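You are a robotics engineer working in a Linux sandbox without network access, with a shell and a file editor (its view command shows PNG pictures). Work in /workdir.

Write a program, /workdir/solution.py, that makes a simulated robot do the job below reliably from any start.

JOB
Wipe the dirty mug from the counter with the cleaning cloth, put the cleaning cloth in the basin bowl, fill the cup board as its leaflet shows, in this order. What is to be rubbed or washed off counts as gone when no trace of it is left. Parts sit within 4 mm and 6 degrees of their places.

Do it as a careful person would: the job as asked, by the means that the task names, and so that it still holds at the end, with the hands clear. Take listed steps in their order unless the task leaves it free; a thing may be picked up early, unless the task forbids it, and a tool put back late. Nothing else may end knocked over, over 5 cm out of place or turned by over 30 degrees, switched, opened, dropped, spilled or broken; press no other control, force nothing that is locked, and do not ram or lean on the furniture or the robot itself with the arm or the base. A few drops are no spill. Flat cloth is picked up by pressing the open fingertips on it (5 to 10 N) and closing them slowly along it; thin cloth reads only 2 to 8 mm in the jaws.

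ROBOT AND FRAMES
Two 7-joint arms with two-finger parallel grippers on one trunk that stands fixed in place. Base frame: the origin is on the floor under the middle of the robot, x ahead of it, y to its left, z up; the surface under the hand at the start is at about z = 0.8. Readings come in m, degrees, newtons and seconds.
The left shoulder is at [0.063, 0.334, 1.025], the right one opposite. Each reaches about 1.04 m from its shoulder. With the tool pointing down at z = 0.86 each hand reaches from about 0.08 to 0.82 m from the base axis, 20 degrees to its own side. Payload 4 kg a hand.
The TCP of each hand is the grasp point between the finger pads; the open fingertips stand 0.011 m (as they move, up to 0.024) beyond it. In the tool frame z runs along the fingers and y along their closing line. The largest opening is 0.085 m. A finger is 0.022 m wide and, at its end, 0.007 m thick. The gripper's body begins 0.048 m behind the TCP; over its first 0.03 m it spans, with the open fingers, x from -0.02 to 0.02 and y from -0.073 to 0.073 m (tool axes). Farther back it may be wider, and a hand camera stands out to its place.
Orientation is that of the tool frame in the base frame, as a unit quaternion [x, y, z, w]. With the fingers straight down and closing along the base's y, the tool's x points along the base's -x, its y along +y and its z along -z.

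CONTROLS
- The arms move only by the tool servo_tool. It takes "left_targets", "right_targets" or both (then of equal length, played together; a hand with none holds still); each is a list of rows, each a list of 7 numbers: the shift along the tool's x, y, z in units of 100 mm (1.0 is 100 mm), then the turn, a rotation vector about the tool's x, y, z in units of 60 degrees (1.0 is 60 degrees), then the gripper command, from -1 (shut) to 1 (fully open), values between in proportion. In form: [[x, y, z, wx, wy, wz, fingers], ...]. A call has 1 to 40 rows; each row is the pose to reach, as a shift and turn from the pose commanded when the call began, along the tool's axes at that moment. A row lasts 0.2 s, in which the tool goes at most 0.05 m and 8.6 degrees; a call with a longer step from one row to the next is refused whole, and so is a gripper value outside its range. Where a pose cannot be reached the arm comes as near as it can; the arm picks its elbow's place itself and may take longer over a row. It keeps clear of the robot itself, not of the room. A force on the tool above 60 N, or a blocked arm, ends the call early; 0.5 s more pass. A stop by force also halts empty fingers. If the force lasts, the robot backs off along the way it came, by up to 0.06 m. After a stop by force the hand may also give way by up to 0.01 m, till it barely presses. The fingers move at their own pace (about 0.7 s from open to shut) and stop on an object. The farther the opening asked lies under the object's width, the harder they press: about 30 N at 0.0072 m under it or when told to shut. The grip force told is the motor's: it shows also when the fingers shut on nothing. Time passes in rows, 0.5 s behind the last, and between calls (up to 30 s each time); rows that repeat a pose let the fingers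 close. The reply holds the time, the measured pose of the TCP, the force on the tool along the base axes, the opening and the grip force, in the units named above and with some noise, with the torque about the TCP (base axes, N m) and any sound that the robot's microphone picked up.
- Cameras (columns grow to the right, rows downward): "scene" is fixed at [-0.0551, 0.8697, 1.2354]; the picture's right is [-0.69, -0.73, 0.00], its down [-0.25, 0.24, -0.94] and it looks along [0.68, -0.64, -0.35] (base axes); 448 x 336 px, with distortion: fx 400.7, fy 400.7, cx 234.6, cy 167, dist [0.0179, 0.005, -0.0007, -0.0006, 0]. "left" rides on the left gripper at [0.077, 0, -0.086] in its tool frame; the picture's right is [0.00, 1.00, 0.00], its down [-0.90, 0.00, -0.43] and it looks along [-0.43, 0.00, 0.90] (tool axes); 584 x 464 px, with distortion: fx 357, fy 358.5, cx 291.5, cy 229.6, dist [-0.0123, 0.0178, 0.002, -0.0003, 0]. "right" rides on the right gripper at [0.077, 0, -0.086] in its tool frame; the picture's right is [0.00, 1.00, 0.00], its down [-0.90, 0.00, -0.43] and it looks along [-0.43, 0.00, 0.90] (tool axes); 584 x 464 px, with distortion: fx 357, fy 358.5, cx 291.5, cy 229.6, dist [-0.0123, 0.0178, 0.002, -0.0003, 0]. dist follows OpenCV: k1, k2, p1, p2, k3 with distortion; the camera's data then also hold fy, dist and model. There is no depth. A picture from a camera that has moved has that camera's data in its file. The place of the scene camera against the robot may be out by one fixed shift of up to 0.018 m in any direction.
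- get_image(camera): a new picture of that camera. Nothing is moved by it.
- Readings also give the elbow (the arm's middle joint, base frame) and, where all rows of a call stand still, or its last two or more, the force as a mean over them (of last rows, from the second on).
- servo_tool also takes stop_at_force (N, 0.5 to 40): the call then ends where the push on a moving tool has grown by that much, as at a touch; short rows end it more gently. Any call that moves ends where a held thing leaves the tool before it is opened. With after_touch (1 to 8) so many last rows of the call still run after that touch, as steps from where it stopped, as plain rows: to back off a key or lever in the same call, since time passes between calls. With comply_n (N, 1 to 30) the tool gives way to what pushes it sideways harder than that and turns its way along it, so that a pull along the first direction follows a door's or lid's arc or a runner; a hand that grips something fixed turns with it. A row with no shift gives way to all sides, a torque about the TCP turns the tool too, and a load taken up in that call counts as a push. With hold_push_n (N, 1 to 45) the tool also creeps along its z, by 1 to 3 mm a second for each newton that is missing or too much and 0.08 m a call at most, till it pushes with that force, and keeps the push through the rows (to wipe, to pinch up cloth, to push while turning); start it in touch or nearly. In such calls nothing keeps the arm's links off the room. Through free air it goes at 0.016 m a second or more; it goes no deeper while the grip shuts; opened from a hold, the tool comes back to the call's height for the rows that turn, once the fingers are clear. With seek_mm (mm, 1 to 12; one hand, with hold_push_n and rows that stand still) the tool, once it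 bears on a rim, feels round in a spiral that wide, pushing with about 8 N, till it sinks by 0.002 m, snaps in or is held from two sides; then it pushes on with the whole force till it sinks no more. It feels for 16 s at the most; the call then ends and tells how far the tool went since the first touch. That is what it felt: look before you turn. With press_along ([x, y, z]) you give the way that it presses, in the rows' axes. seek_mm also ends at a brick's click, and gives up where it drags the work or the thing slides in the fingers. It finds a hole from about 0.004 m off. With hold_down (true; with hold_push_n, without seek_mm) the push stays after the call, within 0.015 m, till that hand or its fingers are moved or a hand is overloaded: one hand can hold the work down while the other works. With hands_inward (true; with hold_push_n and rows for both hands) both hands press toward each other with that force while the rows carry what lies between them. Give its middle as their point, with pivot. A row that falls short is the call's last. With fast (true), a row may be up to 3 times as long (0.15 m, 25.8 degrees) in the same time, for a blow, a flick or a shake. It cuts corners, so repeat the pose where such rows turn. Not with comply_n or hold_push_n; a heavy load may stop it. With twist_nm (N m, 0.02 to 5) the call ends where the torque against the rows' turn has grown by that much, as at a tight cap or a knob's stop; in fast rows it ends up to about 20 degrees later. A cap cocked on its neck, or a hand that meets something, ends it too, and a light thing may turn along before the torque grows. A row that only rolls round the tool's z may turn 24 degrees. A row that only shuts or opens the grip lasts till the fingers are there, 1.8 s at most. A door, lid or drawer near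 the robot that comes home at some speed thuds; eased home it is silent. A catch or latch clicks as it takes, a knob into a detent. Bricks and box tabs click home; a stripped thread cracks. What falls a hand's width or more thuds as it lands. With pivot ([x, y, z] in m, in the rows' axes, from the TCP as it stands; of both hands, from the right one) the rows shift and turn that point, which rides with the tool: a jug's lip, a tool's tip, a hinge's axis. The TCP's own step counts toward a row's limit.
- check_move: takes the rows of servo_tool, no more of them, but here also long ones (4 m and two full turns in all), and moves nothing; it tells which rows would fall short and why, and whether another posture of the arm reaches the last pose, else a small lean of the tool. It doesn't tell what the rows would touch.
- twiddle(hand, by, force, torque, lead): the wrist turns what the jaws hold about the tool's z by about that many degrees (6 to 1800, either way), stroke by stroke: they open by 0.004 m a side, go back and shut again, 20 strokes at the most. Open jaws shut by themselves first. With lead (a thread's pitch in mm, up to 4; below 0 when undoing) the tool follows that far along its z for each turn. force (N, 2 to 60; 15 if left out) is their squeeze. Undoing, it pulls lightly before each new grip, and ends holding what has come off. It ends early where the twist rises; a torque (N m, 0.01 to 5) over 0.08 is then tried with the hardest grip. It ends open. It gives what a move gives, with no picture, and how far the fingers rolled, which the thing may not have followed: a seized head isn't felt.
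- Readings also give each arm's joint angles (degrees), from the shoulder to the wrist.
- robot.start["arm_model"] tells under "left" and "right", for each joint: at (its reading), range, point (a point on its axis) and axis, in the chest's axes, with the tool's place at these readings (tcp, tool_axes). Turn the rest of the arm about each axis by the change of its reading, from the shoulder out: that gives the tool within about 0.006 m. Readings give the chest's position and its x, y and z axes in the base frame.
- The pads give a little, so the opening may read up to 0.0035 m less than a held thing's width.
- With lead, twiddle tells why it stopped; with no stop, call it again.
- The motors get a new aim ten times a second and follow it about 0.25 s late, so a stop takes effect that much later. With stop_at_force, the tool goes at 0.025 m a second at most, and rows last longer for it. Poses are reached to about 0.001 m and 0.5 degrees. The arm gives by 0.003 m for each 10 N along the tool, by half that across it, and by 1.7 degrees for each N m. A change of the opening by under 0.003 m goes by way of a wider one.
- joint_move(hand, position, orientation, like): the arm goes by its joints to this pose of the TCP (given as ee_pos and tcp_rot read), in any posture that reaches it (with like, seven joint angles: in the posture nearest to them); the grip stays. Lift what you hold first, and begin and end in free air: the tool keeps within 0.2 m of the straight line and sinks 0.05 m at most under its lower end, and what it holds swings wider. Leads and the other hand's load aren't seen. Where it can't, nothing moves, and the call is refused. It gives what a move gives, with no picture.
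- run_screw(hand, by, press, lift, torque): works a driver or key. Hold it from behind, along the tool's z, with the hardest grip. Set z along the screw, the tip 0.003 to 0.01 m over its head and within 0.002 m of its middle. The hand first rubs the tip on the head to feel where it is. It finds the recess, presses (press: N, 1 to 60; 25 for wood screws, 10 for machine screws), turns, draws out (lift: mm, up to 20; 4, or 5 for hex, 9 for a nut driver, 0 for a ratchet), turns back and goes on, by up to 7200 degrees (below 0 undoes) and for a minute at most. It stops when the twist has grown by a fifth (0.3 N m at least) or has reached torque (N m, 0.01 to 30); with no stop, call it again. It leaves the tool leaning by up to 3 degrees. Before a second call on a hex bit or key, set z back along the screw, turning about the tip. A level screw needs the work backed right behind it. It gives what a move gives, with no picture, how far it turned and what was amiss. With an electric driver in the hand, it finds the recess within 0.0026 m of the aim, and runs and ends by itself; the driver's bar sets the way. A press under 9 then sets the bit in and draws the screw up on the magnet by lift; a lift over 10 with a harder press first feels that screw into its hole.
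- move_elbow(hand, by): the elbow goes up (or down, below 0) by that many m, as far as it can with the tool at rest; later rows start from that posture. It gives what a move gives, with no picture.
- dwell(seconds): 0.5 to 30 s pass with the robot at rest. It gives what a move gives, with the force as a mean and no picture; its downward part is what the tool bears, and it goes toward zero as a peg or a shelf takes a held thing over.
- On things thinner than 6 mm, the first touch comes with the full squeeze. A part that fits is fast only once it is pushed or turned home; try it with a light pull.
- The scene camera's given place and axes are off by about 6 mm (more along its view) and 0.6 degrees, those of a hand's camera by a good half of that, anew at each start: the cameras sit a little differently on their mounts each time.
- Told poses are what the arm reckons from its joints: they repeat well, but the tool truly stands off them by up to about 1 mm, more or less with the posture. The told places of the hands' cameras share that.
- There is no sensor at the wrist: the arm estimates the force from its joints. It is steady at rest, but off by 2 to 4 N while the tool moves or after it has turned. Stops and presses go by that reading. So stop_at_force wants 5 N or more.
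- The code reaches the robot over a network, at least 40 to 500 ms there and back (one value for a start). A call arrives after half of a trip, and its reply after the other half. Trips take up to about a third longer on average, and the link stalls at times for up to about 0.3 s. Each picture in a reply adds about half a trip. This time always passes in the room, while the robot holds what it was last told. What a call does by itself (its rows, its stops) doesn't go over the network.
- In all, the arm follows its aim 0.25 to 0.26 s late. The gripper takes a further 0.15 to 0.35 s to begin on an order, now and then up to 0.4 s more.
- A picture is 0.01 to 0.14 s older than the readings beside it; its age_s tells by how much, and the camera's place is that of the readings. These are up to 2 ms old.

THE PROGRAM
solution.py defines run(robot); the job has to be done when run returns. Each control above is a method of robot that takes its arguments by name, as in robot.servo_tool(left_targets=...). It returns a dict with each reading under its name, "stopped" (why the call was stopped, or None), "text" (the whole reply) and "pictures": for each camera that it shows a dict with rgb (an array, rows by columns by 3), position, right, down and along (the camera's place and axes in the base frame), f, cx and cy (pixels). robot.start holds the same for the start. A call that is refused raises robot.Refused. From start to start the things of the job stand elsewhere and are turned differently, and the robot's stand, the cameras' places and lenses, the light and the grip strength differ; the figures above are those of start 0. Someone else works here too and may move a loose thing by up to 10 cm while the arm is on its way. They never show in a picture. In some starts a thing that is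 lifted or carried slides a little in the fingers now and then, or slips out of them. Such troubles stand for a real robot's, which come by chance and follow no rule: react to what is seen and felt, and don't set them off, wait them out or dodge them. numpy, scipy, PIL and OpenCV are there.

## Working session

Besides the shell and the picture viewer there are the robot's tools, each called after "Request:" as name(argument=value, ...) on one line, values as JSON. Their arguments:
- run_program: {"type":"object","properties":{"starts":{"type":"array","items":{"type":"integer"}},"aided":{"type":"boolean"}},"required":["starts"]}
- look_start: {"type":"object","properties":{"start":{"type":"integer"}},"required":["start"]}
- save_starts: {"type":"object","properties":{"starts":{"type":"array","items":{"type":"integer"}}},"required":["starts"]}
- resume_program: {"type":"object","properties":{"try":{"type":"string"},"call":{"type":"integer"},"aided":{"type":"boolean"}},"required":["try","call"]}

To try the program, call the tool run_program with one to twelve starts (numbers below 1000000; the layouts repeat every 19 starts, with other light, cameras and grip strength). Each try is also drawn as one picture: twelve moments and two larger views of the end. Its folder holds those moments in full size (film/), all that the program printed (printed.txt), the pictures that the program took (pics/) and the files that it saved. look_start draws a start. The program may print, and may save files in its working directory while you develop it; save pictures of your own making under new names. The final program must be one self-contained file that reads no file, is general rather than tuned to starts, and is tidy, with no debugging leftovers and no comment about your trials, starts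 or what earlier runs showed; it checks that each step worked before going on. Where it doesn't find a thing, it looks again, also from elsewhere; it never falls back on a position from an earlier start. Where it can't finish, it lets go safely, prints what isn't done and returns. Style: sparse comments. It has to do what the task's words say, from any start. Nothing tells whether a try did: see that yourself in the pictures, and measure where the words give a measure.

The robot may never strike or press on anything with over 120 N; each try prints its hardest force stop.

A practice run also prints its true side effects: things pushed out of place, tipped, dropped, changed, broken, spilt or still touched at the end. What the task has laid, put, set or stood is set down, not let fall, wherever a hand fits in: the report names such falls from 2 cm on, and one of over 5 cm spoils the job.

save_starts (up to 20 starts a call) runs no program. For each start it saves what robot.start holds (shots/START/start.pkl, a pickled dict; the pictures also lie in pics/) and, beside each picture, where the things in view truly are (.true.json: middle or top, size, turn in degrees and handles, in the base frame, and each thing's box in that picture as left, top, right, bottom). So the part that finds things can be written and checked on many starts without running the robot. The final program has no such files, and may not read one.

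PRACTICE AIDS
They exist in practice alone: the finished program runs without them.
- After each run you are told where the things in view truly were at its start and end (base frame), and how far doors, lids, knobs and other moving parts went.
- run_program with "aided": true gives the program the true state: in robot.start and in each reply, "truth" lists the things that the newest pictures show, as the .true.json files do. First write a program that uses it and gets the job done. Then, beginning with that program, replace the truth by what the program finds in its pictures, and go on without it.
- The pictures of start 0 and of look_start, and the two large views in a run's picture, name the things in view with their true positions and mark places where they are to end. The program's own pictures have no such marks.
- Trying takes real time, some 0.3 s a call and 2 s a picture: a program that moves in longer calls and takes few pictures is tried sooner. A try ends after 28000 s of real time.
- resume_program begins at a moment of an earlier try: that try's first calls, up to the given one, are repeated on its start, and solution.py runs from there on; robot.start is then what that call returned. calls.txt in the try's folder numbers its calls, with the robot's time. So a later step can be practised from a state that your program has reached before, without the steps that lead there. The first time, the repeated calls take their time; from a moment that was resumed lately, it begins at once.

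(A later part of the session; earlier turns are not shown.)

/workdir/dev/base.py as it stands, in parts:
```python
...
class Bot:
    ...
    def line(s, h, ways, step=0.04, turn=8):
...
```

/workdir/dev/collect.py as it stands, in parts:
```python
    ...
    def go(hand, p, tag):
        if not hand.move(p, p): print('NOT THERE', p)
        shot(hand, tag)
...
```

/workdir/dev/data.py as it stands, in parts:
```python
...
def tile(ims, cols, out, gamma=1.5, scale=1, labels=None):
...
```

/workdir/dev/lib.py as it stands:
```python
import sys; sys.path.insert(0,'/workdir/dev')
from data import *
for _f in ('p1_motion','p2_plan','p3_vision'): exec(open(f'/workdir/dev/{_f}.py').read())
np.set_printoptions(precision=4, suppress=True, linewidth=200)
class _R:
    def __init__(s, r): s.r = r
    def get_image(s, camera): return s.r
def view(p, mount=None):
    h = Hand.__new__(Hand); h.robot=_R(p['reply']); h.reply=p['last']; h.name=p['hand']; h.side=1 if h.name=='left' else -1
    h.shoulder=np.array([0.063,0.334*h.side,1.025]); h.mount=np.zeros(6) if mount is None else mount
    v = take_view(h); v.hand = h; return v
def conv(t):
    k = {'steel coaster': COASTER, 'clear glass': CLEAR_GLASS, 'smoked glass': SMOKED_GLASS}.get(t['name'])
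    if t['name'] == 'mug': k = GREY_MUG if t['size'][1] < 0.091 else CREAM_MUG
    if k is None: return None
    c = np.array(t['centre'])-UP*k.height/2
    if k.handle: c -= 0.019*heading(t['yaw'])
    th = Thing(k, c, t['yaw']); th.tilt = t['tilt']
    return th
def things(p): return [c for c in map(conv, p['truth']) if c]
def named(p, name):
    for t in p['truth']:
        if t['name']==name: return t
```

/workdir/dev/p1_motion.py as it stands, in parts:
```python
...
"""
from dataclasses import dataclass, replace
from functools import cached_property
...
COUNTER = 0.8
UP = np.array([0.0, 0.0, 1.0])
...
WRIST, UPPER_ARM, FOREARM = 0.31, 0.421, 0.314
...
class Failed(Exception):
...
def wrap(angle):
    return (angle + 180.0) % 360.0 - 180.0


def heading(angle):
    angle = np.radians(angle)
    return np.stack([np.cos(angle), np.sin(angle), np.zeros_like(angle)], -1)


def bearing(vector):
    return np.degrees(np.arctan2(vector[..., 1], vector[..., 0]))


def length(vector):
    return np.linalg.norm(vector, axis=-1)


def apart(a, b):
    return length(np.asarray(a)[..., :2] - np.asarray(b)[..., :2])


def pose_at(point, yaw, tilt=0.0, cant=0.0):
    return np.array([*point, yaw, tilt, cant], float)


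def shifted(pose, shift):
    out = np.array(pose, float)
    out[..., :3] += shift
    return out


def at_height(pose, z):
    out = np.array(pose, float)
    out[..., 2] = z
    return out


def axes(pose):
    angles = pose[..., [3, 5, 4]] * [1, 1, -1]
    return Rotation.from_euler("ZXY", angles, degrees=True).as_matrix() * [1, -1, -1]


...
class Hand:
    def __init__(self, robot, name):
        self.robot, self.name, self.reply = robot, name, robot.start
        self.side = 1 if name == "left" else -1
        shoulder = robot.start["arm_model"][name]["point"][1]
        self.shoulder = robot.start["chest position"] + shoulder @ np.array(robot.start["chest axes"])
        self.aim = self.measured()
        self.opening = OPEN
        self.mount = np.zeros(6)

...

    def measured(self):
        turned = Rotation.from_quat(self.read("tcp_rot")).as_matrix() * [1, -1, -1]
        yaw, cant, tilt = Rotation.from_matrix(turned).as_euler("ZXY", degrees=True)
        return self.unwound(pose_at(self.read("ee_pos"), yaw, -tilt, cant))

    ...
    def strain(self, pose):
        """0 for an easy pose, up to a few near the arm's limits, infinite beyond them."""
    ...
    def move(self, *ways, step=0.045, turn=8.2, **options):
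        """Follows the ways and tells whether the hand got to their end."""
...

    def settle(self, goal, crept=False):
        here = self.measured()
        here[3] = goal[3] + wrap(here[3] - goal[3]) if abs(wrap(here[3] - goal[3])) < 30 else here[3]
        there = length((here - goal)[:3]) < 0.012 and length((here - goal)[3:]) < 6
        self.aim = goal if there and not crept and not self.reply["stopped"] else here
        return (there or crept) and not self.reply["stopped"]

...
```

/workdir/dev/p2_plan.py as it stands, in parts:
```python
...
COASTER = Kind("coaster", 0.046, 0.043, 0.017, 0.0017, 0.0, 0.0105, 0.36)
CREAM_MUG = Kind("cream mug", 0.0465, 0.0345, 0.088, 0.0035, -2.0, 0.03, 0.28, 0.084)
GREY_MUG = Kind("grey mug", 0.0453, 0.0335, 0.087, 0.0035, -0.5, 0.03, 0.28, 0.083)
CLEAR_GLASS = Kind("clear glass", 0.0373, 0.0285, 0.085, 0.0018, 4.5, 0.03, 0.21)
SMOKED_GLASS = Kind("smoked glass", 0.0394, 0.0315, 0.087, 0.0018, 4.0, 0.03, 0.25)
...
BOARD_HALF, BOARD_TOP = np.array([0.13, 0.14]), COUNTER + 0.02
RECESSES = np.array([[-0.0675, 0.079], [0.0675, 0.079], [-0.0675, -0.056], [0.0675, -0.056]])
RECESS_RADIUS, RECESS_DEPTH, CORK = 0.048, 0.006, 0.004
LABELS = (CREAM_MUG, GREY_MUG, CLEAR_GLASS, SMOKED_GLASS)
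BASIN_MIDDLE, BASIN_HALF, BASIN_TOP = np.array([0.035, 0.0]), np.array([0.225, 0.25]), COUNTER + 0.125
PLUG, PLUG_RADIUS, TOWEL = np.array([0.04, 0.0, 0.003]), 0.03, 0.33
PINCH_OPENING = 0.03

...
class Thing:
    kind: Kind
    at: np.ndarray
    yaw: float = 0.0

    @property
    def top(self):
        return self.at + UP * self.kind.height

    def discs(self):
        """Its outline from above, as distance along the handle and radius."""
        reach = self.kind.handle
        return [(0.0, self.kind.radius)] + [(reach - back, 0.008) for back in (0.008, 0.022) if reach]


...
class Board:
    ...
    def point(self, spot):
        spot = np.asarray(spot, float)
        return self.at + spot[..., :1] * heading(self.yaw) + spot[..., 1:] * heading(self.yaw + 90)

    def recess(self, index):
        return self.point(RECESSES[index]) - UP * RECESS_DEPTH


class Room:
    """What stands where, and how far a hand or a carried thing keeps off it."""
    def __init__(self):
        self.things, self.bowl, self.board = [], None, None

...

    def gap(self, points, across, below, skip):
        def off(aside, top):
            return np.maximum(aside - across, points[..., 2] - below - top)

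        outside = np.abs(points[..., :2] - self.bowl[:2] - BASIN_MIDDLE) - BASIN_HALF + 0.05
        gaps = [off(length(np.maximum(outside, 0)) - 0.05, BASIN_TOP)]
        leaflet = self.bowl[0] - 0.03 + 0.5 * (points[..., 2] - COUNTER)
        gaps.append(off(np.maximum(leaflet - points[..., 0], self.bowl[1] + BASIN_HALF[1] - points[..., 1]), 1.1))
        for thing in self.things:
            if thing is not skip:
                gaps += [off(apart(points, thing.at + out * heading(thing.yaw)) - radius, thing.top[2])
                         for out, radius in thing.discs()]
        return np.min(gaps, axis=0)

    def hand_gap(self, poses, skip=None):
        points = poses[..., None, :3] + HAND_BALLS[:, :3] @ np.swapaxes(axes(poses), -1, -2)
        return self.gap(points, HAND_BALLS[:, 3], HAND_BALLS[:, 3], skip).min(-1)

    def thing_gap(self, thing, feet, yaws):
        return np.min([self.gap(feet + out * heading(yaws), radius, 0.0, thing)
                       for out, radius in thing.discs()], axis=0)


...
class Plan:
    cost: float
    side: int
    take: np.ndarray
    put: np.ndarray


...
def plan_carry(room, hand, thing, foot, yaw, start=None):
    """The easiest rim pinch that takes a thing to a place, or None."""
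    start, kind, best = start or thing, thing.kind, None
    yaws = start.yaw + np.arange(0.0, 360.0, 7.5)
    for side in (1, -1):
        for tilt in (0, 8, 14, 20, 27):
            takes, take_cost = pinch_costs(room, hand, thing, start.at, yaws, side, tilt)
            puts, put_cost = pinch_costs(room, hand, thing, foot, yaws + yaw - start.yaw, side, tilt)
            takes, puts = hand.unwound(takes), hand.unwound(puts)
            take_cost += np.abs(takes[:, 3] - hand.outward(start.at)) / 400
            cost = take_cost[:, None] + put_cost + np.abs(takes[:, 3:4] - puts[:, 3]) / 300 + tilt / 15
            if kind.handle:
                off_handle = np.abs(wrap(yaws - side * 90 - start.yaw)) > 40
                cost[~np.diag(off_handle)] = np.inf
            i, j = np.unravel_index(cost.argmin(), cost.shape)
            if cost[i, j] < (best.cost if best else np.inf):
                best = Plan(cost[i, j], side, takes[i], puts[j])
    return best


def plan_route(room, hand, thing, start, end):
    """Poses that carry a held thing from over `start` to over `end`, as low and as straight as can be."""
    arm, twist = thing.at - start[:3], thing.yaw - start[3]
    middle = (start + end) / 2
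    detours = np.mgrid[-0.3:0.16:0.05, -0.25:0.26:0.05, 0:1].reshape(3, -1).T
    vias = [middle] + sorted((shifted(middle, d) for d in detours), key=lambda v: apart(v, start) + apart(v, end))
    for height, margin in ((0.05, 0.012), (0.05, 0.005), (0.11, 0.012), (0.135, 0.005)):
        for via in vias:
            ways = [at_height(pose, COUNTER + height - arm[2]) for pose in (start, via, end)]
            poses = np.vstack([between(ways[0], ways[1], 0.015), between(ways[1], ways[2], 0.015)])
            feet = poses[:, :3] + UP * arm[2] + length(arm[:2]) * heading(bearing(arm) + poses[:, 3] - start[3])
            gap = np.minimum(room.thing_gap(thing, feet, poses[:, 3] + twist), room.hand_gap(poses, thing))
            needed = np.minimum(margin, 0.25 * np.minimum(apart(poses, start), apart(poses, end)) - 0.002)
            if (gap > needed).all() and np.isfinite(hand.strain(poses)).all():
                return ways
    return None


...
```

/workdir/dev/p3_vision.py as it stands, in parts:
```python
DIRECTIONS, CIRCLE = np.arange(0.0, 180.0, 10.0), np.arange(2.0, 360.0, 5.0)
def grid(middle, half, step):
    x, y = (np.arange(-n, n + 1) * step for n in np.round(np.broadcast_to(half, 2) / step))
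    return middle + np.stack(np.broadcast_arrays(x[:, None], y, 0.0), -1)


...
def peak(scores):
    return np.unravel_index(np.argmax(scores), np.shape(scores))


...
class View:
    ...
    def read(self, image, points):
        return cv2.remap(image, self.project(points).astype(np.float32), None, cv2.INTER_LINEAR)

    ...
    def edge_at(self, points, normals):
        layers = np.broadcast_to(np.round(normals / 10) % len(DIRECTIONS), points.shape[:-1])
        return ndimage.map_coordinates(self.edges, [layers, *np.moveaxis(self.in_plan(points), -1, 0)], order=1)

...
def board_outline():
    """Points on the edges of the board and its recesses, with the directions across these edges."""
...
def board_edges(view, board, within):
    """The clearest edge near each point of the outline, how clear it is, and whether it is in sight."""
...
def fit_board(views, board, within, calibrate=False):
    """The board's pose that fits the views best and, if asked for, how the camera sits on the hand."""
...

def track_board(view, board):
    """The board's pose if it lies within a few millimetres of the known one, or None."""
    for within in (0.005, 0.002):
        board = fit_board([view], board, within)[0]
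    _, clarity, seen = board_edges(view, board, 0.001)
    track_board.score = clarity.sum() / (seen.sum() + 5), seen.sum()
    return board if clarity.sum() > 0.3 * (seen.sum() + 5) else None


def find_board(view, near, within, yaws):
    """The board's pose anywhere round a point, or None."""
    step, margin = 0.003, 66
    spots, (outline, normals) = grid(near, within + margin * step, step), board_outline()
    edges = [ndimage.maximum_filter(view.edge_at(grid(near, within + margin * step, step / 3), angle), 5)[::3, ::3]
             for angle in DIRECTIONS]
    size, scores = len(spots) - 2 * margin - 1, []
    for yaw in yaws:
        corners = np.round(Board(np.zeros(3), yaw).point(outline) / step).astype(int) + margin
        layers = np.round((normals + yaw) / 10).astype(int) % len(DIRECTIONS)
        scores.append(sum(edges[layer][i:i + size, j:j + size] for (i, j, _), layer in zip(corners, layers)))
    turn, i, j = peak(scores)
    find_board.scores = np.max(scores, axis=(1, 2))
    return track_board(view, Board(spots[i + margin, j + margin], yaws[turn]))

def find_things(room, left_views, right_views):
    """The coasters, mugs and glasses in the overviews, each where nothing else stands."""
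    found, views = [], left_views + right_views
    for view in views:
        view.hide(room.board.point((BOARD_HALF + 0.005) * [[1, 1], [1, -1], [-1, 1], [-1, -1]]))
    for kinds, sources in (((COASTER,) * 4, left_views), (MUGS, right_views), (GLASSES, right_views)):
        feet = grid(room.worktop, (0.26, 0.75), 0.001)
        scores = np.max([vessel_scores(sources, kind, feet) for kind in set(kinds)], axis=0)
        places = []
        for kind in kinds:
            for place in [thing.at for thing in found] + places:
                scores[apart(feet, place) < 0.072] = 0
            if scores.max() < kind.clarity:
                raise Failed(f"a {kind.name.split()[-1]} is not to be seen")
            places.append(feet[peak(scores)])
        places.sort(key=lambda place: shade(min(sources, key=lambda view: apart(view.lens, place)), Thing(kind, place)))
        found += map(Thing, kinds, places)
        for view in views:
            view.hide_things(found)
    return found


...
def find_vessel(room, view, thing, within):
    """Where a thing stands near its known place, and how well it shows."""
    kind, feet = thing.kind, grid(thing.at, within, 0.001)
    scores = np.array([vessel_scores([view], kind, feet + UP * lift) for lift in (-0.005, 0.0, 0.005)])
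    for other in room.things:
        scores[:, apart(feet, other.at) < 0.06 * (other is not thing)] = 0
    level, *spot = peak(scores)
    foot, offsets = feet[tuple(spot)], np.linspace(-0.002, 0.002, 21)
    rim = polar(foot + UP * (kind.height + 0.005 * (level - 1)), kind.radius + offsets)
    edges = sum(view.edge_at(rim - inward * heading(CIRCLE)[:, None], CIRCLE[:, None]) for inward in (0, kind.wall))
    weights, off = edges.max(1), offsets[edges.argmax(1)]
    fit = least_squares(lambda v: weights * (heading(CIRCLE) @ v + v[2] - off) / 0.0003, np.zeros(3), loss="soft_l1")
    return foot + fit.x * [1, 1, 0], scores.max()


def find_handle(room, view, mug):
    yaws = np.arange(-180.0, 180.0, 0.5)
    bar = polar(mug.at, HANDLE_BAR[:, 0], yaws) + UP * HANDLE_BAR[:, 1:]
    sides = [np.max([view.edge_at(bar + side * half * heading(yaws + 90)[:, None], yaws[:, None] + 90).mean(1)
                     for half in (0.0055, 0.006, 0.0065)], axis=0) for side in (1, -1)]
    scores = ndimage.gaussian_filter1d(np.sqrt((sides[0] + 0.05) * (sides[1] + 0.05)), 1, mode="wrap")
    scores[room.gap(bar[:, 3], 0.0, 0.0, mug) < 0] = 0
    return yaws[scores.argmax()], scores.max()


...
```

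```bash
cd /workdir && python3 - <<'E'
s=open('dev/p3_vision.py').read()
a=s.index('def track_board'); b=s.index('def find_things')
s=s[:a]+'''def track_board(view, board):
    """The board's pose close to the known one, and how far the picture speaks for it (above 0) or against it."""
    for within in (0.005, 0.002):
        board = fit_board([view], board, within)[0]
    _, clarity, seen = board_edges(view, board, 0.001)
    return board, (clarity[seen] - 0.3).sum()


def find_board(view, near, within, yaws):
    step, margin = 0.003, 66
    spots, (outline, normals) = grid(near, within + margin * step, step / 3), board_outline()
    edges = [ndimage.maximum_filter(view.edge_at(spots, angle), 5)[::3, ::3] for angle in DIRECTIONS]
    size, scores = len(edges[0]) - 2 * margin, []
    for yaw in yaws:
        corners = np.round(Board(np.zeros(3), yaw).point(outline) / step).astype(int) + margin
        layers = np.round((normals + yaw) / 10).astype(int) % len(DIRECTIONS)
        scores.append(sum(edges[layer][i:i + size, j:j + size] for (i, j, _), layer in zip(corners, layers)))
    turn, i, j = peak(scores)
    return track_board(view, Board(spots[::3, ::3][i + margin, j + margin], wrap(yaws[turn])))


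'''+s[b:]
s=s.replace('''    for other in room.things:
        scores[:, apart(feet, other.at) < 0.06 * (other is not thing)] = 0
''','''    scores += 0.04 * (apart(feet, thing.at) < 0.012)
    for other in room.things:
        if other is not thing and (other.kind is COASTER) == (kind is COASTER):
            scores[:, apart(feet, other.at) < 0.06] = 0
''')
s=s.replace("    return yaws[scores.argmax()], scores.max()\n","    return yaws[scores.argmax()]\n")
open('dev/p3_vision.py','w').write(s)

s=open('dev/p1_motion.py').read()
s=s.replace("from dataclasses import dataclass, replace","from dataclasses import dataclass")
s=s.replace('''        self.aim = self.measured()
''','''        self.home = pose_at([0.45, 0.58 * self.side, 1.12], 20 * self.side, 15)
        self.aim = self.measured()
''')
s=s.replace('''    def measured(self):''','''    @property
    def holds(self):
        return self.opening == 0 and self.gap > 0.0012

    def measured(self):''')
s=s.replace('''    def settle(self''','''    def go(self, *ways, **options):
        if not self.move(*ways, **options):
            raise Failed(f"the {self.name} hand stopped short ({self.reply['stopped'] or 'out of reach'})")

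    def settle(self''')
open('dev/p1_motion.py','w').write(s)

s=open('dev/p2_plan.py').read()
s=s.replace('''    def recess(self, index):
        return self.point(RECESSES[index]) - UP * RECESS_DEPTH
''','''    def spot(self, point):
        return (point - self.at) @ heading(self.yaw + np.array([0.0, 90.0])).T

    def beyond(self, point):
        return (np.abs(self.spot(point)) - BOARD_HALF).max(-1)

    def seat(self, kind, index):
        return self.point(RECESSES[index]) + UP * (CORK * (kind is not COASTER) - RECESS_DEPTH)
''')
s=s.replace("self.things, self.bowl, self.board = [], None, None","self.things, self.bare = [], None\n        self.bowl = self.board = self.cloth = None")
a=s.index("    def gap(self, points"); b=s.index("        for thing in self.things:\n            if thing is not skip")
s=s[:a]+'''    def move_board(self, board):
        for thing in self.things:
            if self.board.beyond(thing.at) < 0:
                thing.at = at_height(board.point(self.board.spot(thing.at)), thing.at[2])
                thing.yaw += board.yaw - self.board.yaw
        self.board = board

    def stand(self, thing, point):
        seat = min((self.board.seat(thing.kind, index) for index in range(4)), key=lambda seat: apart(seat, point))
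        ground = BOARD_TOP if self.board.beyond(point) < 0 else COUNTER + TRAY * (thing.kind is COASTER)
        thing.at = at_height(point, seat[2] if apart(seat, point) < 0.012 else ground)

    def neighbour(self, thing, points):
        """How far it is from each point to the nearest other thing."""
        return np.min([apart(points, other.at) + 0.03 * (other.kind is COASTER)
                       for other in self.things if other is not thing], axis=0)

    def free_spots(self, thing):
        return self.bare[(self.neighbour(thing, self.bare) > 0.125) & (self.board.beyond(self.bare) > 0.06)]

    def in_bowl(self, point):
        return (np.abs(point - self.bowl)[:2] < BOWL_HALF).all()

    def gap(self, points, across, below, skip):
        def off(aside, top):
            return np.maximum(aside - across, points[..., 2] - below - top)

        x, y, z = np.moveaxis(points - at_height(self.bowl, COUNTER), -1, 0)
        outside = np.abs(points[..., :2] - self.bowl[:2] - BASIN_MIDDLE) - BASIN_HALF + 0.05
        basin = off(length(np.maximum(outside, 0)) - 0.05, BASIN_TOP)
        leaflet = off(np.maximum(0.5 * z - 0.03 - x, BASIN_HALF[1] - y), TAP_TOP)
        gaps = [basin, leaflet, off(np.maximum(0.04 - x, y - BASIN_HALF[1]), TAP_TOP)]
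'''+s[b:]
s=s.replace("PLUG, PLUG_RADIUS, TOWEL = np.array([0.04, 0.0, 0.003]), 0.03, 0.33","BOWL_FLOOR, BOWL_HALF, TAP_TOP = COUNTER + 0.028, np.array([0.07, 0.17]), COUNTER + 0.33\nPLUG, PLUG_RADIUS, TOWEL, TRAY = np.array([0.04, 0.0, 0.003]), 0.03, 0.33, 0.003")
s=s.replace("    side: int\n","").replace("Plan(cost[i, j], side, takes[i], puts[j])","Plan(cost[i, j], hand, takes[i], puts[j])").replace("    cost: float\n","    cost: float\n    hand: Hand\n")
s=s.replace("/ 300 + tilt / 15","/ 300\n            cost += tilt / 15 + 2 * (kind is COASTER and tilt > 15)")
s=s.replace('''def plan_route(''','''def easiest(plans):
    return min(filter(None, plans), key=lambda plan: plan.cost, default=None)


def plan_leg(room, left, right, thing, foot, yaw):
    """The next carry toward a place that the left hand reaches: straight there, or to a better start."""
    direct = plan_carry(room, left, thing, foot, yaw)
    if direct and (direct.cost < 5 or room.board.beyond(thing.at) < 0):
        return direct
    plans, spots = [direct], room.free_spots(thing)
    handy = (left.shoulder + right.shoulder) / 2 + [0.4, -0.08, 0.0]
    for spot in spots[np.argsort(apart(spots, handy) - np.minimum(room.neighbour(thing, spots), 0.17))][:9:4]:
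        for turned in np.arange(0.0, 360.0, 30.0) if thing.kind.handle else [thing.yaw]:
            onward = plan_carry(room, left, thing, foot, yaw, Thing(thing.kind, spot, turned))
            first = onward and easiest(plan_carry(room, hand, thing, spot, turned) for hand in (left, right))
            if first:
                first.cost += onward.cost + 1
                plans.append(first)
    return easiest(plans)


def handle_poses(foot, yaw):
    """The way to a grip on a mug's handle from the side: over it, before it and on it."""
    pose = np.zeros(np.shape(foot)[:-1] + (6,))
    pose[..., :3], pose[..., 3:] = foot + 0.073 * heading(yaw) + 0.052 * UP, [yaw - 180, 65, 0]
    before = shifted(pose, -0.04 * axes(pose)[..., 2])
    return shifted(before, UP * 0.06), before, pose


def wiping_cost(room, left, right, mug, feet, yaw):
    """How awkward it is to hold a mug there with the left hand while the right one works in it."""
    poses = handle_poses(feet, yaw)
    gap = np.min([room.hand_gap(pose, mug) for pose in poses], axis=0)
    inside = np.concatenate([feet + UP * WIPE_HEIGHT, np.zeros_like(feet)], -1)
    cost = left.strain(poses[0]) + left.strain(poses[2]) + right.strain(inside)
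    cost += right.strain(at_height(inside, CLOTH_CLEAR)) + np.abs(wrap(yaw - 120)) / 40
    cost += 3 * np.maximum(1 - gap / 0.04, 0) + 60 * np.maximum(0.18 - room.neighbour(mug, feet), 0)
    return cost + np.where((gap < 0.01) | (np.abs(wrap(yaw - 125)) > 50), np.inf, 0)


def plan_wiping_place(room, left, right, mug):
    spots, yaws = np.vstack([mug.at, room.free_spots(mug)]), np.arange(85.0, 166.0, 10.0)
    costs = np.array([wiping_cost(room, left, right, mug, spots, yaw) + 2 * apart(spots, mug.at) for yaw in yaws])
    plans = []
    for i, j in zip(*np.unravel_index(np.argsort(costs, axis=None)[:24], costs.shape)):
        plan = easiest(plan_carry(room, hand, mug, spots[j], yaws[i]) for hand in (left, right))
        if plan and np.isfinite(costs[i, j]):
            plan.cost = costs[i, j] + plan.cost / 3
            plans.append(plan)
    return easiest(plans)


def handle_gaps(room, board, turn=0.0):
    """How far the mugs' handles would keep off the basin and the leaflet."""
    bare = Room()
    bare.bowl = room.bowl
    return [bare.thing_gap(Thing(kind, board.at), board.seat(kind, index), board.yaw + turn)
            for index, kind in enumerate(LABELS) if kind.handle]


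def plan_slide(room, hand, slid):
    """The least shift of the board that makes room for the handles and keeps it near its place."""
    shifts = np.mgrid[-0.02:0.001:0.004, 0:0.046:0.001, 0:1].reshape(3, -1).T
    board = Board(room.board.at + shifts, room.board.yaw)
    farthest = np.max([apart(board.point(recess), hand.shoulder) for recess in RECESSES], axis=0)
    cost = 100 * np.maximum(0.009 - np.min(handle_gaps(room, board), axis=0), 0)
    cost += 3 * np.maximum(farthest - 0.73, 0) + length(shifts) + 1000 * (length(shifts + slid) > 0.045)
    return shifts[cost.argmin()]


def plan_route(''')
s=s.replace("PINCH_OPENING = 0.03","PINCH_OPENING, WIPE_HEIGHT, CLOTH_CLEAR = 0.03, 0.062, COUNTER + 0.29")
s+='''

def plan_reach(room, hand, point, tilt):
    """An easy pose at a point, with the fingers closing across the counter."""
    options = np.array([(yaw, lean) for yaw in range(-60, 61, 15) for lean in range(0, 66, 5)])
    poses = np.array([pose_at(point, yaw, lean) for yaw, lean in options])
    cost = hand.strain(poses) + np.abs(options - [0, tilt]) @ [1 / 60, 1 / 40] + 5 * (room.hand_gap(poses) < 0.025)
    return poses[cost.argmin()]
'''
open('dev/p2_plan.py','w').write(s)
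E
cat > dev/layouts.py <<'E'
exec(open('/workdir/dev/lib.py').read())
import json
class _S:
    def __init__(s,n): s.start=pickle.load(open(f'/workdir/shots/{n}/start.pkl','rb'))
def layout(n):
    T={}
    for f in glob.glob(f'/workdir/shots/{n}/pics/*.true.json'):
        for t in json.load(open(f))['things']: T[t['name'], tuple(t.get('centre', ()))] = t
    p={'truth':list(T.values())}; room=Room(); room.things=things(p); room.bowl=np.array(named(p,'basin bowl')['top'])
    b=named(p,'cup board'); room.board=Board(np.array([*b['centre'][:2],BOARD_TOP]),b['yaw'])
    t=named(p,'long tray'); tray=Board(np.array(t['centre']),t['yaw'])
    g=grid(room.worktop,(0.26,0.7),0.015).reshape(-1,3)
    room.bare=g[(g[:,0]<room.bowl[0]-TOWEL-0.05)&(g[:,0]>room.bowl[0]-0.585+0.05)&(g[:,1]>room.bowl[1]-0.6)&((np.abs(tray.spot(g))-np.array(t['size'][:2])/2).max(1)>0.055)&(g[:,1]<room.bowl[1]+0.2)]
    r=_S(n); return room,Hand(r,'left'),Hand(r,'right')
E
cat > /tmp/a.py <<'E'
exec(open('/workdir/dev/layouts.py').read())
import time
def after(plan,t):
    arm=t.at-plan.take[:3]; d=plan.put[3]-plan.take[3]
    return plan.put[:3]+UP*arm[2]+length(arm[:2])*heading(bearing(arm)+d), wrap(t.yaw+d)
for n in range(19):
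    room,L,R=layout(n); t0=time.time()
    mug=[t for t in room.things if t.kind is GREY_MUG][0]
    c0=wiping_cost(room,L,R,mug,mug.at,mug.yaw); p=plan_wiping_place(room,L,R,mug)
    o=f"{n:2} now {c0:.1f} {mug.at[:2].round(2)}"
    if p:
        r=plan_route(room,p.hand,mug,p.take,p.put); h=r and round(r[0][2]-p.take[2],3)
        mug.at,mug.yaw=after(p,mug)
        o+=f" -> {mug.at[:2].round(2)} {mug.yaw:.0f} {p.hand.name[0]} cost {p.cost:.1f} w {wiping_cost(room,L,R,mug,mug.at,mug.yaw):.1f} nb {room.neighbour(mug,mug.at):.3f} gap {room.hand_gap(handle_poses(mug.at,mug.yaw)[2],mug):.3f} h {h}"
    sh=plan_slide(room,L,0); room.board.at=room.board.at+sh
    o+=f" slide {sh[:2]} {min(handle_gaps(room,room.board)):.3f}"
    print(o, round(time.time()-t0,1)); o='     '
    order = sorted(range(4), key=lambda i: -room.board.point(RECESSES[i])[0])
    todo=list(zip(sorted([t for t in room.things if t.kind is COASTER], key=lambda t: -t.at[1]), order))
    cup={t.kind:t for t in room.things}
    todo+=[(cup[k],LABELS.index(k)) for k in (CREAM_MUG,GREY_MUG,SMOKED_GLASS,CLEAR_GLASS)]
    for t,i in todo:
        for k in range(3):
            foot=room.board.seat(t.kind,i)
            if apart(t.at,foot)<0.002: break
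            p=plan_leg(room,L,R,t,foot,room.board.yaw if t.kind.handle else t.yaw)
            if not p: o+=' NONE'; break
            r=plan_route(room,p.hand,t,p.take,p.put); h=r and round(r[0][2]-p.take[2]+t.at[2]-.8,3)
            o+=f" {t.kind.name[:2]}{p.hand.name[0].upper()}{p.cost:.1f}/{p.take[4]:.0f}"+('' if h==0.05 else f'[h={h}]')
            t.at,t.yaw=after(p,t)
    print(o)
E
python3 /tmp/a.py
```

```text
 0 now inf [ 0.44 -0.16] -> [ 0.34 -0.48] 125 r cost 1.0 w 0.1 nb 0.180 gap 0.051 h 0.05 slide [0.    0.005] 0.010 1.0
      coL0.0/0 coL0.1/0 coL0.0/0 coL0.0/0 crL0.3/0 grR1.5/0 grL0.0/0 smL2.2/27 clL1.0/8Traceback (most recent call last):
  File "/tmp/a.py", line 7, in <module>
    room,L,R=layout(n); t0=time.time()
             ~~~~~~^^^
  File "<string>", line 11, in layout
TypeError: 'NoneType' object is not subscriptable
```

```bash
cd /workdir && python3 - <<'E'
s=open('dev/layouts.py').read()
s=s.replace("room.bowl=np.array(named(p,'basin bowl')['top'])","room.bowl=np.array(named(p,'basin bowl')['top']) if named(p,'basin bowl') else np.array(named(p,'towel')['centre'])+[0.198,0.014,-0.013]")
open('dev/layouts.py','w').write(s)
s=open('dev/p2_plan.py').read()
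s=s.replace('''    cost += right.strain(at_height(inside, CLOTH_CLEAR)) + np.abs(wrap(yaw - 120)) / 40
    cost += 3 * np.maximum(1 - gap / 0.04, 0) + 60 * np.maximum(0.18 - room.neighbour(mug, feet), 0)
    return cost + np.where((gap < 0.01) | (np.abs(wrap(yaw - 125)) > 50), np.inf, 0)
''','''    cost += right.strain(at_height(inside, CLOTH_CLEAR)) + np.abs(wrap(yaw - 115)) / 40
    cost += 3 * np.maximum(1 - gap / 0.04, 0) + 40 * np.maximum(0.17 - room.neighbour(mug, feet), 0)
    cost += 15 * np.maximum(apart(feet, left.shoulder) - 0.7, 0)
    cramped = (poses[1][..., :3] - WRIST * axes(poses[1])[..., 2])[..., 0] < left.shoulder[0] + 0.15
    return cost + np.where(cramped | (gap < 0.01) | (np.abs(wrap(yaw - 115)) > 50), np.inf, 0)
''').replace("np.arange(85.0, 166.0, 10.0)","np.arange(75.0, 156.0, 10.0)")
open('dev/p2_plan.py','w').write(s)
E
python3 /tmp/a.py
```

```text
 0 now inf [ 0.44 -0.16] -> [ 0.32 -0.54] 105 r cost 4.4 w 3.4 nb 0.241 gap 0.057 h 0.05 slide [0.    0.005] 0.010 1.0
      coL0.0/0 coL0.1/0 coL0.0/0 coL0.0/0 crL0.3/0 grR1.6/0 grL0.4/0 smL2.2/27 clL1.0/8Traceback (most recent call last):
  File "/tmp/a.py", line 7, in <module>
    room,L,R=layout(n); t0=time.time()
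             ~~~~~~^^^
  File "<string>", line 11, in layout
TypeError: 'NoneType' object is not subscriptable
```

```bash
cd /workdir && cat /tmp/tab.py; python3 - <<'E'
import json,glob
for n in range(19):
    T={}
    for f in glob.glob(f'/workdir/shots/{n}/pics/*.true.json'):
        for t in json.load(open(f))['things']: T[t['name'], tuple(t.get('centre', ()))] = t
    print(n, sorted(k[0][:9] for k in T if 'drawer' not in k[0]))
E
ls shots
```

```text
import json,glob,pickle
rows={}
for s in range(20):
    seen=set()
    for f in glob.glob(f'shots/{s}/pics/*.true.json'):
        for t in json.load(open(f))['things']:
            c=t.get('centre',t.get('top'))
            k=(t['name'],tuple(c))
            if k in seen: continue
            seen.add(k)
            n=t['name']
            if n=='mug': n+=str(t['size'])
            rows.setdefault(n,[]).append((s,c,t.get('size'),t.get('yaw'),t.get('top_z'),t.get('handles')))
for n,r in rows.items():
    print(n, set(str(x[2]) for x in r))
    if n=='steel coaster':
        for s in range(20): print('  ',s,sorted([tuple(x[1]) for x in r if x[0]==s],key=lambda c:c[1]))
    else:
        print('; '.join(f"{x[0]}:{x[1][0]:.3f},{x[1][1]:.3f},{x[1][2]:.3f} {x[3] if x[3] is not None else x[4]}" for x in r))
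0 ['basin bow', 'cleaning ', 'clear gla', 'cup board', 'long tray', 'mug', 'mug', 'smoked gl', 'steel coa', 'steel coa', 'steel coa', 'steel coa', 'towel']
1 ['basin bow', 'cleaning ', 'clear gla', 'cup board', 'mug', 'mug', 'smoked gl', 'steel coa', 'steel coa', 'steel coa', 'steel coa']
2 ['basin bow', 'cleaning ', 'clear gla', 'cup board', 'long tray', 'mug', 'mug', 'pop-up pl', 'smoked gl', 'steel coa', 'steel coa', 'steel coa', 'steel coa', 'towel']
3 ['basin bow', 'cleaning ', 'clear gla', 'cup board', 'mug', 'mug', 'smoked gl', 'steel coa', 'steel coa', 'steel coa', 'steel coa', 'towel']
4 ['basin bow', 'cleaning ', 'clear gla', 'cup board', 'long tray', 'mug', 'mug', 'smoked gl', 'steel coa', 'steel coa', 'steel coa', 'steel coa', 'towel']
5 ['basin bow', 'cleaning ', 'clear gla', 'cup board', 'long tray', 'mug', 'mug', 'smoked gl', 'steel coa', 'steel coa', 'steel coa', 'steel coa', 'towel']
6 ['basin bow', 'cleaning ', 'clear gla', 'cup board', 'long tray', 'mug', 'mug', 'smoked gl', 'steel coa', 'steel coa', 'steel coa', 'steel coa', 'towel']
7 ['basin bow', 'cleaning ', 'clear gla', 'cup board', 'long tray', 'mug', 'mug', 'smoked gl', 'steel coa', 'steel coa', 'steel coa', 'steel coa']
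8 ['basin bow', 'cleaning ', 'clear gla', 'cup board', 'mug', 'mug', 'smoked gl', 'steel coa', 'steel coa', 'steel coa', 'steel coa', 'towel']
9 ['basin bow', 'cleaning ', 'clear gla', 'cup board', 'long tray', 'mug', 'mug', 'smoked gl', 'steel coa', 'steel coa', 'steel coa', 'steel coa', 'towel']
10 ['basin bow', 'cleaning ', 'clear gla', 'cup board', 'long tray', 'mug', 'mug', 'smoked gl', 'steel coa', 'steel coa', 'steel coa', 'steel coa', 'towel']
11 ['basin bow', 'cleaning ', 'clear gla', 'cup board', 'mug', 'mug', 'smoked gl', 'steel coa', 'steel coa', 'steel coa', 'steel coa', 'towel']
12 ['basin bow', 'cleaning ', 'clear gla', 'cup board', 'long tray', 'mug', 'mug', 'smoked gl', 'steel coa', 'steel coa', 'steel coa', 'steel coa', 'towel']
13 ['basin bow', 'cleaning ', 'clear gla', 'cup board', 'long tray', 'mug', 'mug', 'smoked gl', 'steel coa', 'steel coa', 'steel coa', 'steel coa', 'towel']
14 ['basin bow', 'cleaning ', 'clear gla', 'cup board', 'mug', 'mug', 'smoked gl', 'steel coa', 'steel coa', 'steel coa', 'steel coa', 'towel']
15 ['basin bow', 'cleaning ', 'clear gla', 'cup board', 'long tray', 'mug', 'mug', 'smoked gl', 'steel coa', 'steel coa', 'steel coa', 'steel coa', 'towel']
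16 ['basin bow', 'cleaning ', 'clear gla', 'cup board', 'long tray', 'mug', 'mug', 'smoked gl', 'steel coa', 'steel coa', 'steel coa', 'steel coa', 'towel']
17 ['basin bow', 'cleaning ', 'clear gla', 'cup board', 'long tray', 'mug', 'mug', 'pop-up pl', 'smoked gl', 'steel coa', 'steel coa', 'steel coa', 'steel coa', 'towel']
18 ['basin bow', 'cleaning ', 'clear gla', 'cup board', 'long tray', 'mug', 'mug', 'pop-up pl', 'smoked gl', 'steel coa', 'steel coa', 'steel coa', 'steel coa', 'tap lever', 'towel']
0
1
10
11
12
13
14
15
16
17
18
19
2
3
4
5
6
7
8
9
```

```bash
cd /workdir && python3 - <<'E'
s=open('dev/layouts.py').read()
s=s.replace("t=named(p,'long tray'); tray=Board(np.array(t['centre']),t['yaw'])","C=sorted([t.at for t in room.things if t.kind is COASTER and t.at[2]>0.802],key=lambda a:a[1]); tray=Board((C[0]+C[-1])/2,bearing(C[-1]-C[0])); t={'size':[0.465,0.125]}")
s=s.replace("room.bowl[0]-0.585+0.05","room.bowl[0]-0.59+0.05")
open('dev/layouts.py','w').write(s)
E
python3 /tmp/a.py
cat > /tmp/b.py <<'E'
exec(open('/workdir/dev/layouts.py').read())
ims=[]
for n in range(19):
    room,L,R=layout(n); im=np.full((230,380,3),200,np.uint8)
    px=lambda p:(int((0.3-p[1])*400),int((0.72-p[0])*400))
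    for b in room.bare: cv2.circle(im,px(b),1,(120,200,120),-1)
    cv2.line(im,px([room.bowl[0]-.59,.3]),px([room.bowl[0]-.59,-.7]),(0,0,0))
    for t in room.things:
        for o,r in t.discs(): cv2.circle(im,px(t.at+o*heading(t.yaw)),int(r*400),{GREY_MUG:(50,50,50),CREAM_MUG:(255,255,180),COASTER:(200,120,60)}.get(t.kind,(100,150,255)),-1)
    ims.append(im)
tile(ims,4,'/tmp/o.png',1,1,list(range(19)))
E
python3 /tmp/b.py
```

```text
 0 now inf [ 0.44 -0.16] -> [ 0.32 -0.54] 105 r cost 4.4 w 3.4 nb 0.241 gap 0.057 h 0.05 slide [0.    0.005] 0.010 1.0
      coL0.0/0 coL0.1/0 coL0.0/0 coL0.0/0 crL0.3/0 grR1.6/0 grL0.4/0 smL2.2/27 clL1.0/8
 1 now inf [ 0.46 -0.18] -> [ 0.42 -0.28] 115 r cost 0.7 w 0.3 nb 0.202 gap 0.052 h 0.05 slide [-0.02   0.032] 0.009 0.8
      coL1.2/14 coL1.4/14 coL0.0/0 coL0.0/0 crL1.7/20 grL2.6/27[h=0.135] smR1.0/0 smL0.0/0 clR1.0/0 clL0.0/0
 2 now inf [ 0.34 -0.29] -> [ 0.32 -0.65] 105 r cost 7.3 w 6.4 nb 0.200 gap 0.027 h 0.05 slide [0.    0.027] 0.010 0.8
      coL0.1/0 coL0.2/0 coL0.0/0 coL0.0/0 crL0.4/0 grR1.7/0 grL0.5/0 smL1.9/27 clR1.0/0 clL0.0/0
 3 now inf [ 0.36 -0.21] -> [ 0.32 -0.28] 105 r cost 3.0 w 2.8 nb 0.130 gap 0.043 h 0.05 slide [0. 0.] 0.085 0.8
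      coL0.0/0 coL0.1/0 coL0.1/0 coL0.0/0 crL0.7/0 grL0.2/0[h=0.135] smL2.9/27[h=None] clL1.8/27[h=0.135]
 4 now inf [ 0.5 -0.3] -> [ 0.38 -0.3 ] 115 r cost 0.6 w 0.1 nb 0.195 gap 0.047 h 0.05 slide [-0.016  0.037] 0.010 0.8
      coL0.9/8 coL0.7/0 coL0.0/0 coL0.0/0 crL1.2/14 grL2.4/20[h=0.135] smR1.0/0 smL0.0/0 clR1.0/0 clL0.0/0
 5 now inf [ 0.39 -0.23] -> [ 0.32 -0.09] 75 r cost 3.7 w 3.3 nb 0.139 gap 0.026 h 0.05 slide [0.    0.031] 0.009 0.9
      coL0.0/0 coL0.1/0 coL0.0/0 coL0.0/0 crL0.4/0 grL0.8/0 smR1.0/0 smL0.0/0 clL1.4/20
 6 now inf [ 0.42 -0.36] -> [ 0.39 -0.37] 115 r cost 3.4 w 3.2 nb 0.130 gap 0.045 h 0.05 slide [0.    0.024] 0.010 0.9
      coL1.0/8 coL0.1/0 coL0.0/0 coL0.0/0 crL0.8/0 grL4.3/27[h=None] smR1.0/0 smL0.0/0 clR1.0/0 clL0.0/0
 7 now inf [ 0.44 -0.17] slide [-0.02   0.034] 0.010 0.9
      coL0.8/8 coL1.0/14 coL0.0/0 coL0.0/0 crL1.5/14 grL1.4/14 smL1.4/20 clL1.6/20
 8 now inf [ 0.3  -0.22] -> [ 0.32 -0.4 ] 105 r cost 2.2 w 1.8 nb 0.165 gap 0.041 h 0.05 slide [0.    0.026] 0.010 0.9
      coL0.0/0 coL0.0/0 coL0.1/0 coL0.1/0 crL0.7/0 grL2.5/20[h=0.135] smL0.1/0 clR1.0/0 clL0.0/0
 9 now inf [ 0.41 -0.32] -> [ 0.38 -0.31] 115 r cost 0.4 w 0.3 nb 0.188 gap 0.040 h 0.05 slide [-0.004  0.037] 0.009 1.0
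      coL0.8/8 coL0.9/8 coL0.0/0 coL0.0/0 crL1.2/14 grL2.4/20[h=0.135] smR1.0/0 smL0.0/0 clR1.0/0 clL0.0/0
10 now inf [ 0.35 -0.31] -> [ 0.46 -0.2 ] 75 r cost 2.3 w 2.0 nb 0.163 gap 0.030 h 0.05 slide [0.    0.019] 0.009 0.9
      coL0.1/0 coL0.1/0 coL0.0/0 coL0.0/0 crL0.2/0 grL1.8/8 smL2.4/27 clR1.0/0 clL0.0/0
11 now inf [ 0.41 -0.16] slide [0.    0.019] 0.009 0.9
      coL0.0/0 coL0.1/0 coL0.0/0 coL0.0/0 crL0.3/0 grL0.2/0 smL2.1/27 clL1.1/14
12 now inf [ 0.38 -0.19] -> [ 0.32 -0.28] 105 r cost 1.4 w 1.0 nb 0.165 gap 0.064 h 0.05 slide [0.    0.017] 0.009 0.9
      coL0.1/0 coL0.1/0 coL0.0/0 coL0.0/0 crL0.4/0 grL1.3/8[h=0.135] smL1.5/20 clL2.4/27
13 now inf [ 0.49 -0.15] -> [ 0.51 -0.18] 75 r cost 3.3 w 3.0 nb 0.170 gap 0.023 h 0.05 slide [-0.02   0.022] 0.010 1.0
      coL0.8/8 coL0.3/0 coL0.0/0 coL0.0/0 crL1.5/14 grL2.6/20 smL2.5/27 clL1.0/8
14 now inf [ 0.37 -0.2 ] -> [ 0.42 -0.15] 75 r cost 3.1 w 2.8 nb 0.165 gap 0.019 h 0.05 slide [0.    0.025] 0.010 0.9
      coL0.3/0 coL0.5/0 coL0.0/0 coL0.0/0 crL1.2/14 grL1.4/0[h=None] smL1.5/20 clL1.4/20
15 now inf [ 0.39 -0.22] -> [ 0.32 -0.27] 105 r cost 3.2 w 2.8 nb 0.130 gap 0.046 h 0.05 slide [0.    0.032] 0.009 0.9
      coL0.2/0 coL0.2/0 coL0.0/0 coL0.0/0 crL0.8/8 grL1.0/0[h=0.135] smL2.3/27 clL1.7/20
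16 now 0.7 [ 0.36 -0.34] -> [ 0.38 -0.28] 115 r cost 0.2 w 0.1 nb 0.194 gap 0.080 h 0.05 slide [0.    0.029] 0.009 0.9
      coL0.8/8 coL0.8/8 coL0.0/0 coL0.0/0 crL1.2/14 grL2.1/20[h=0.135] smL2.0/27 clR1.0/0 clL0.0/0
17 now inf [ 0.33 -0.24] -> [ 0.45 -0.33] 75 r cost 4.5 w 3.9 nb 0.182 gap 0.016 h 0.05 slide [0.    0.031] 0.010 0.9
      coL0.0/0 coL0.1/0 coL0.0/0 coL0.0/0 crL0.5/0 grL4.3/27 smR1.0/0 smL0.0/0 clR1.0/0 clL0.0/0
18 now inf [ 0.4  -0.26] -> [ 0.27 -0.09] 75 r cost 3.7 w 3.2 nb 0.145 gap 0.026 h 0.05 slide [0.    0.036] 0.010 0.9
      coL0.1/0 coL0.4/0 coL0.0/0 coL0.0/0 crL0.4/0 grL0.8/0 smL1.8/27 clL1.4/20
```

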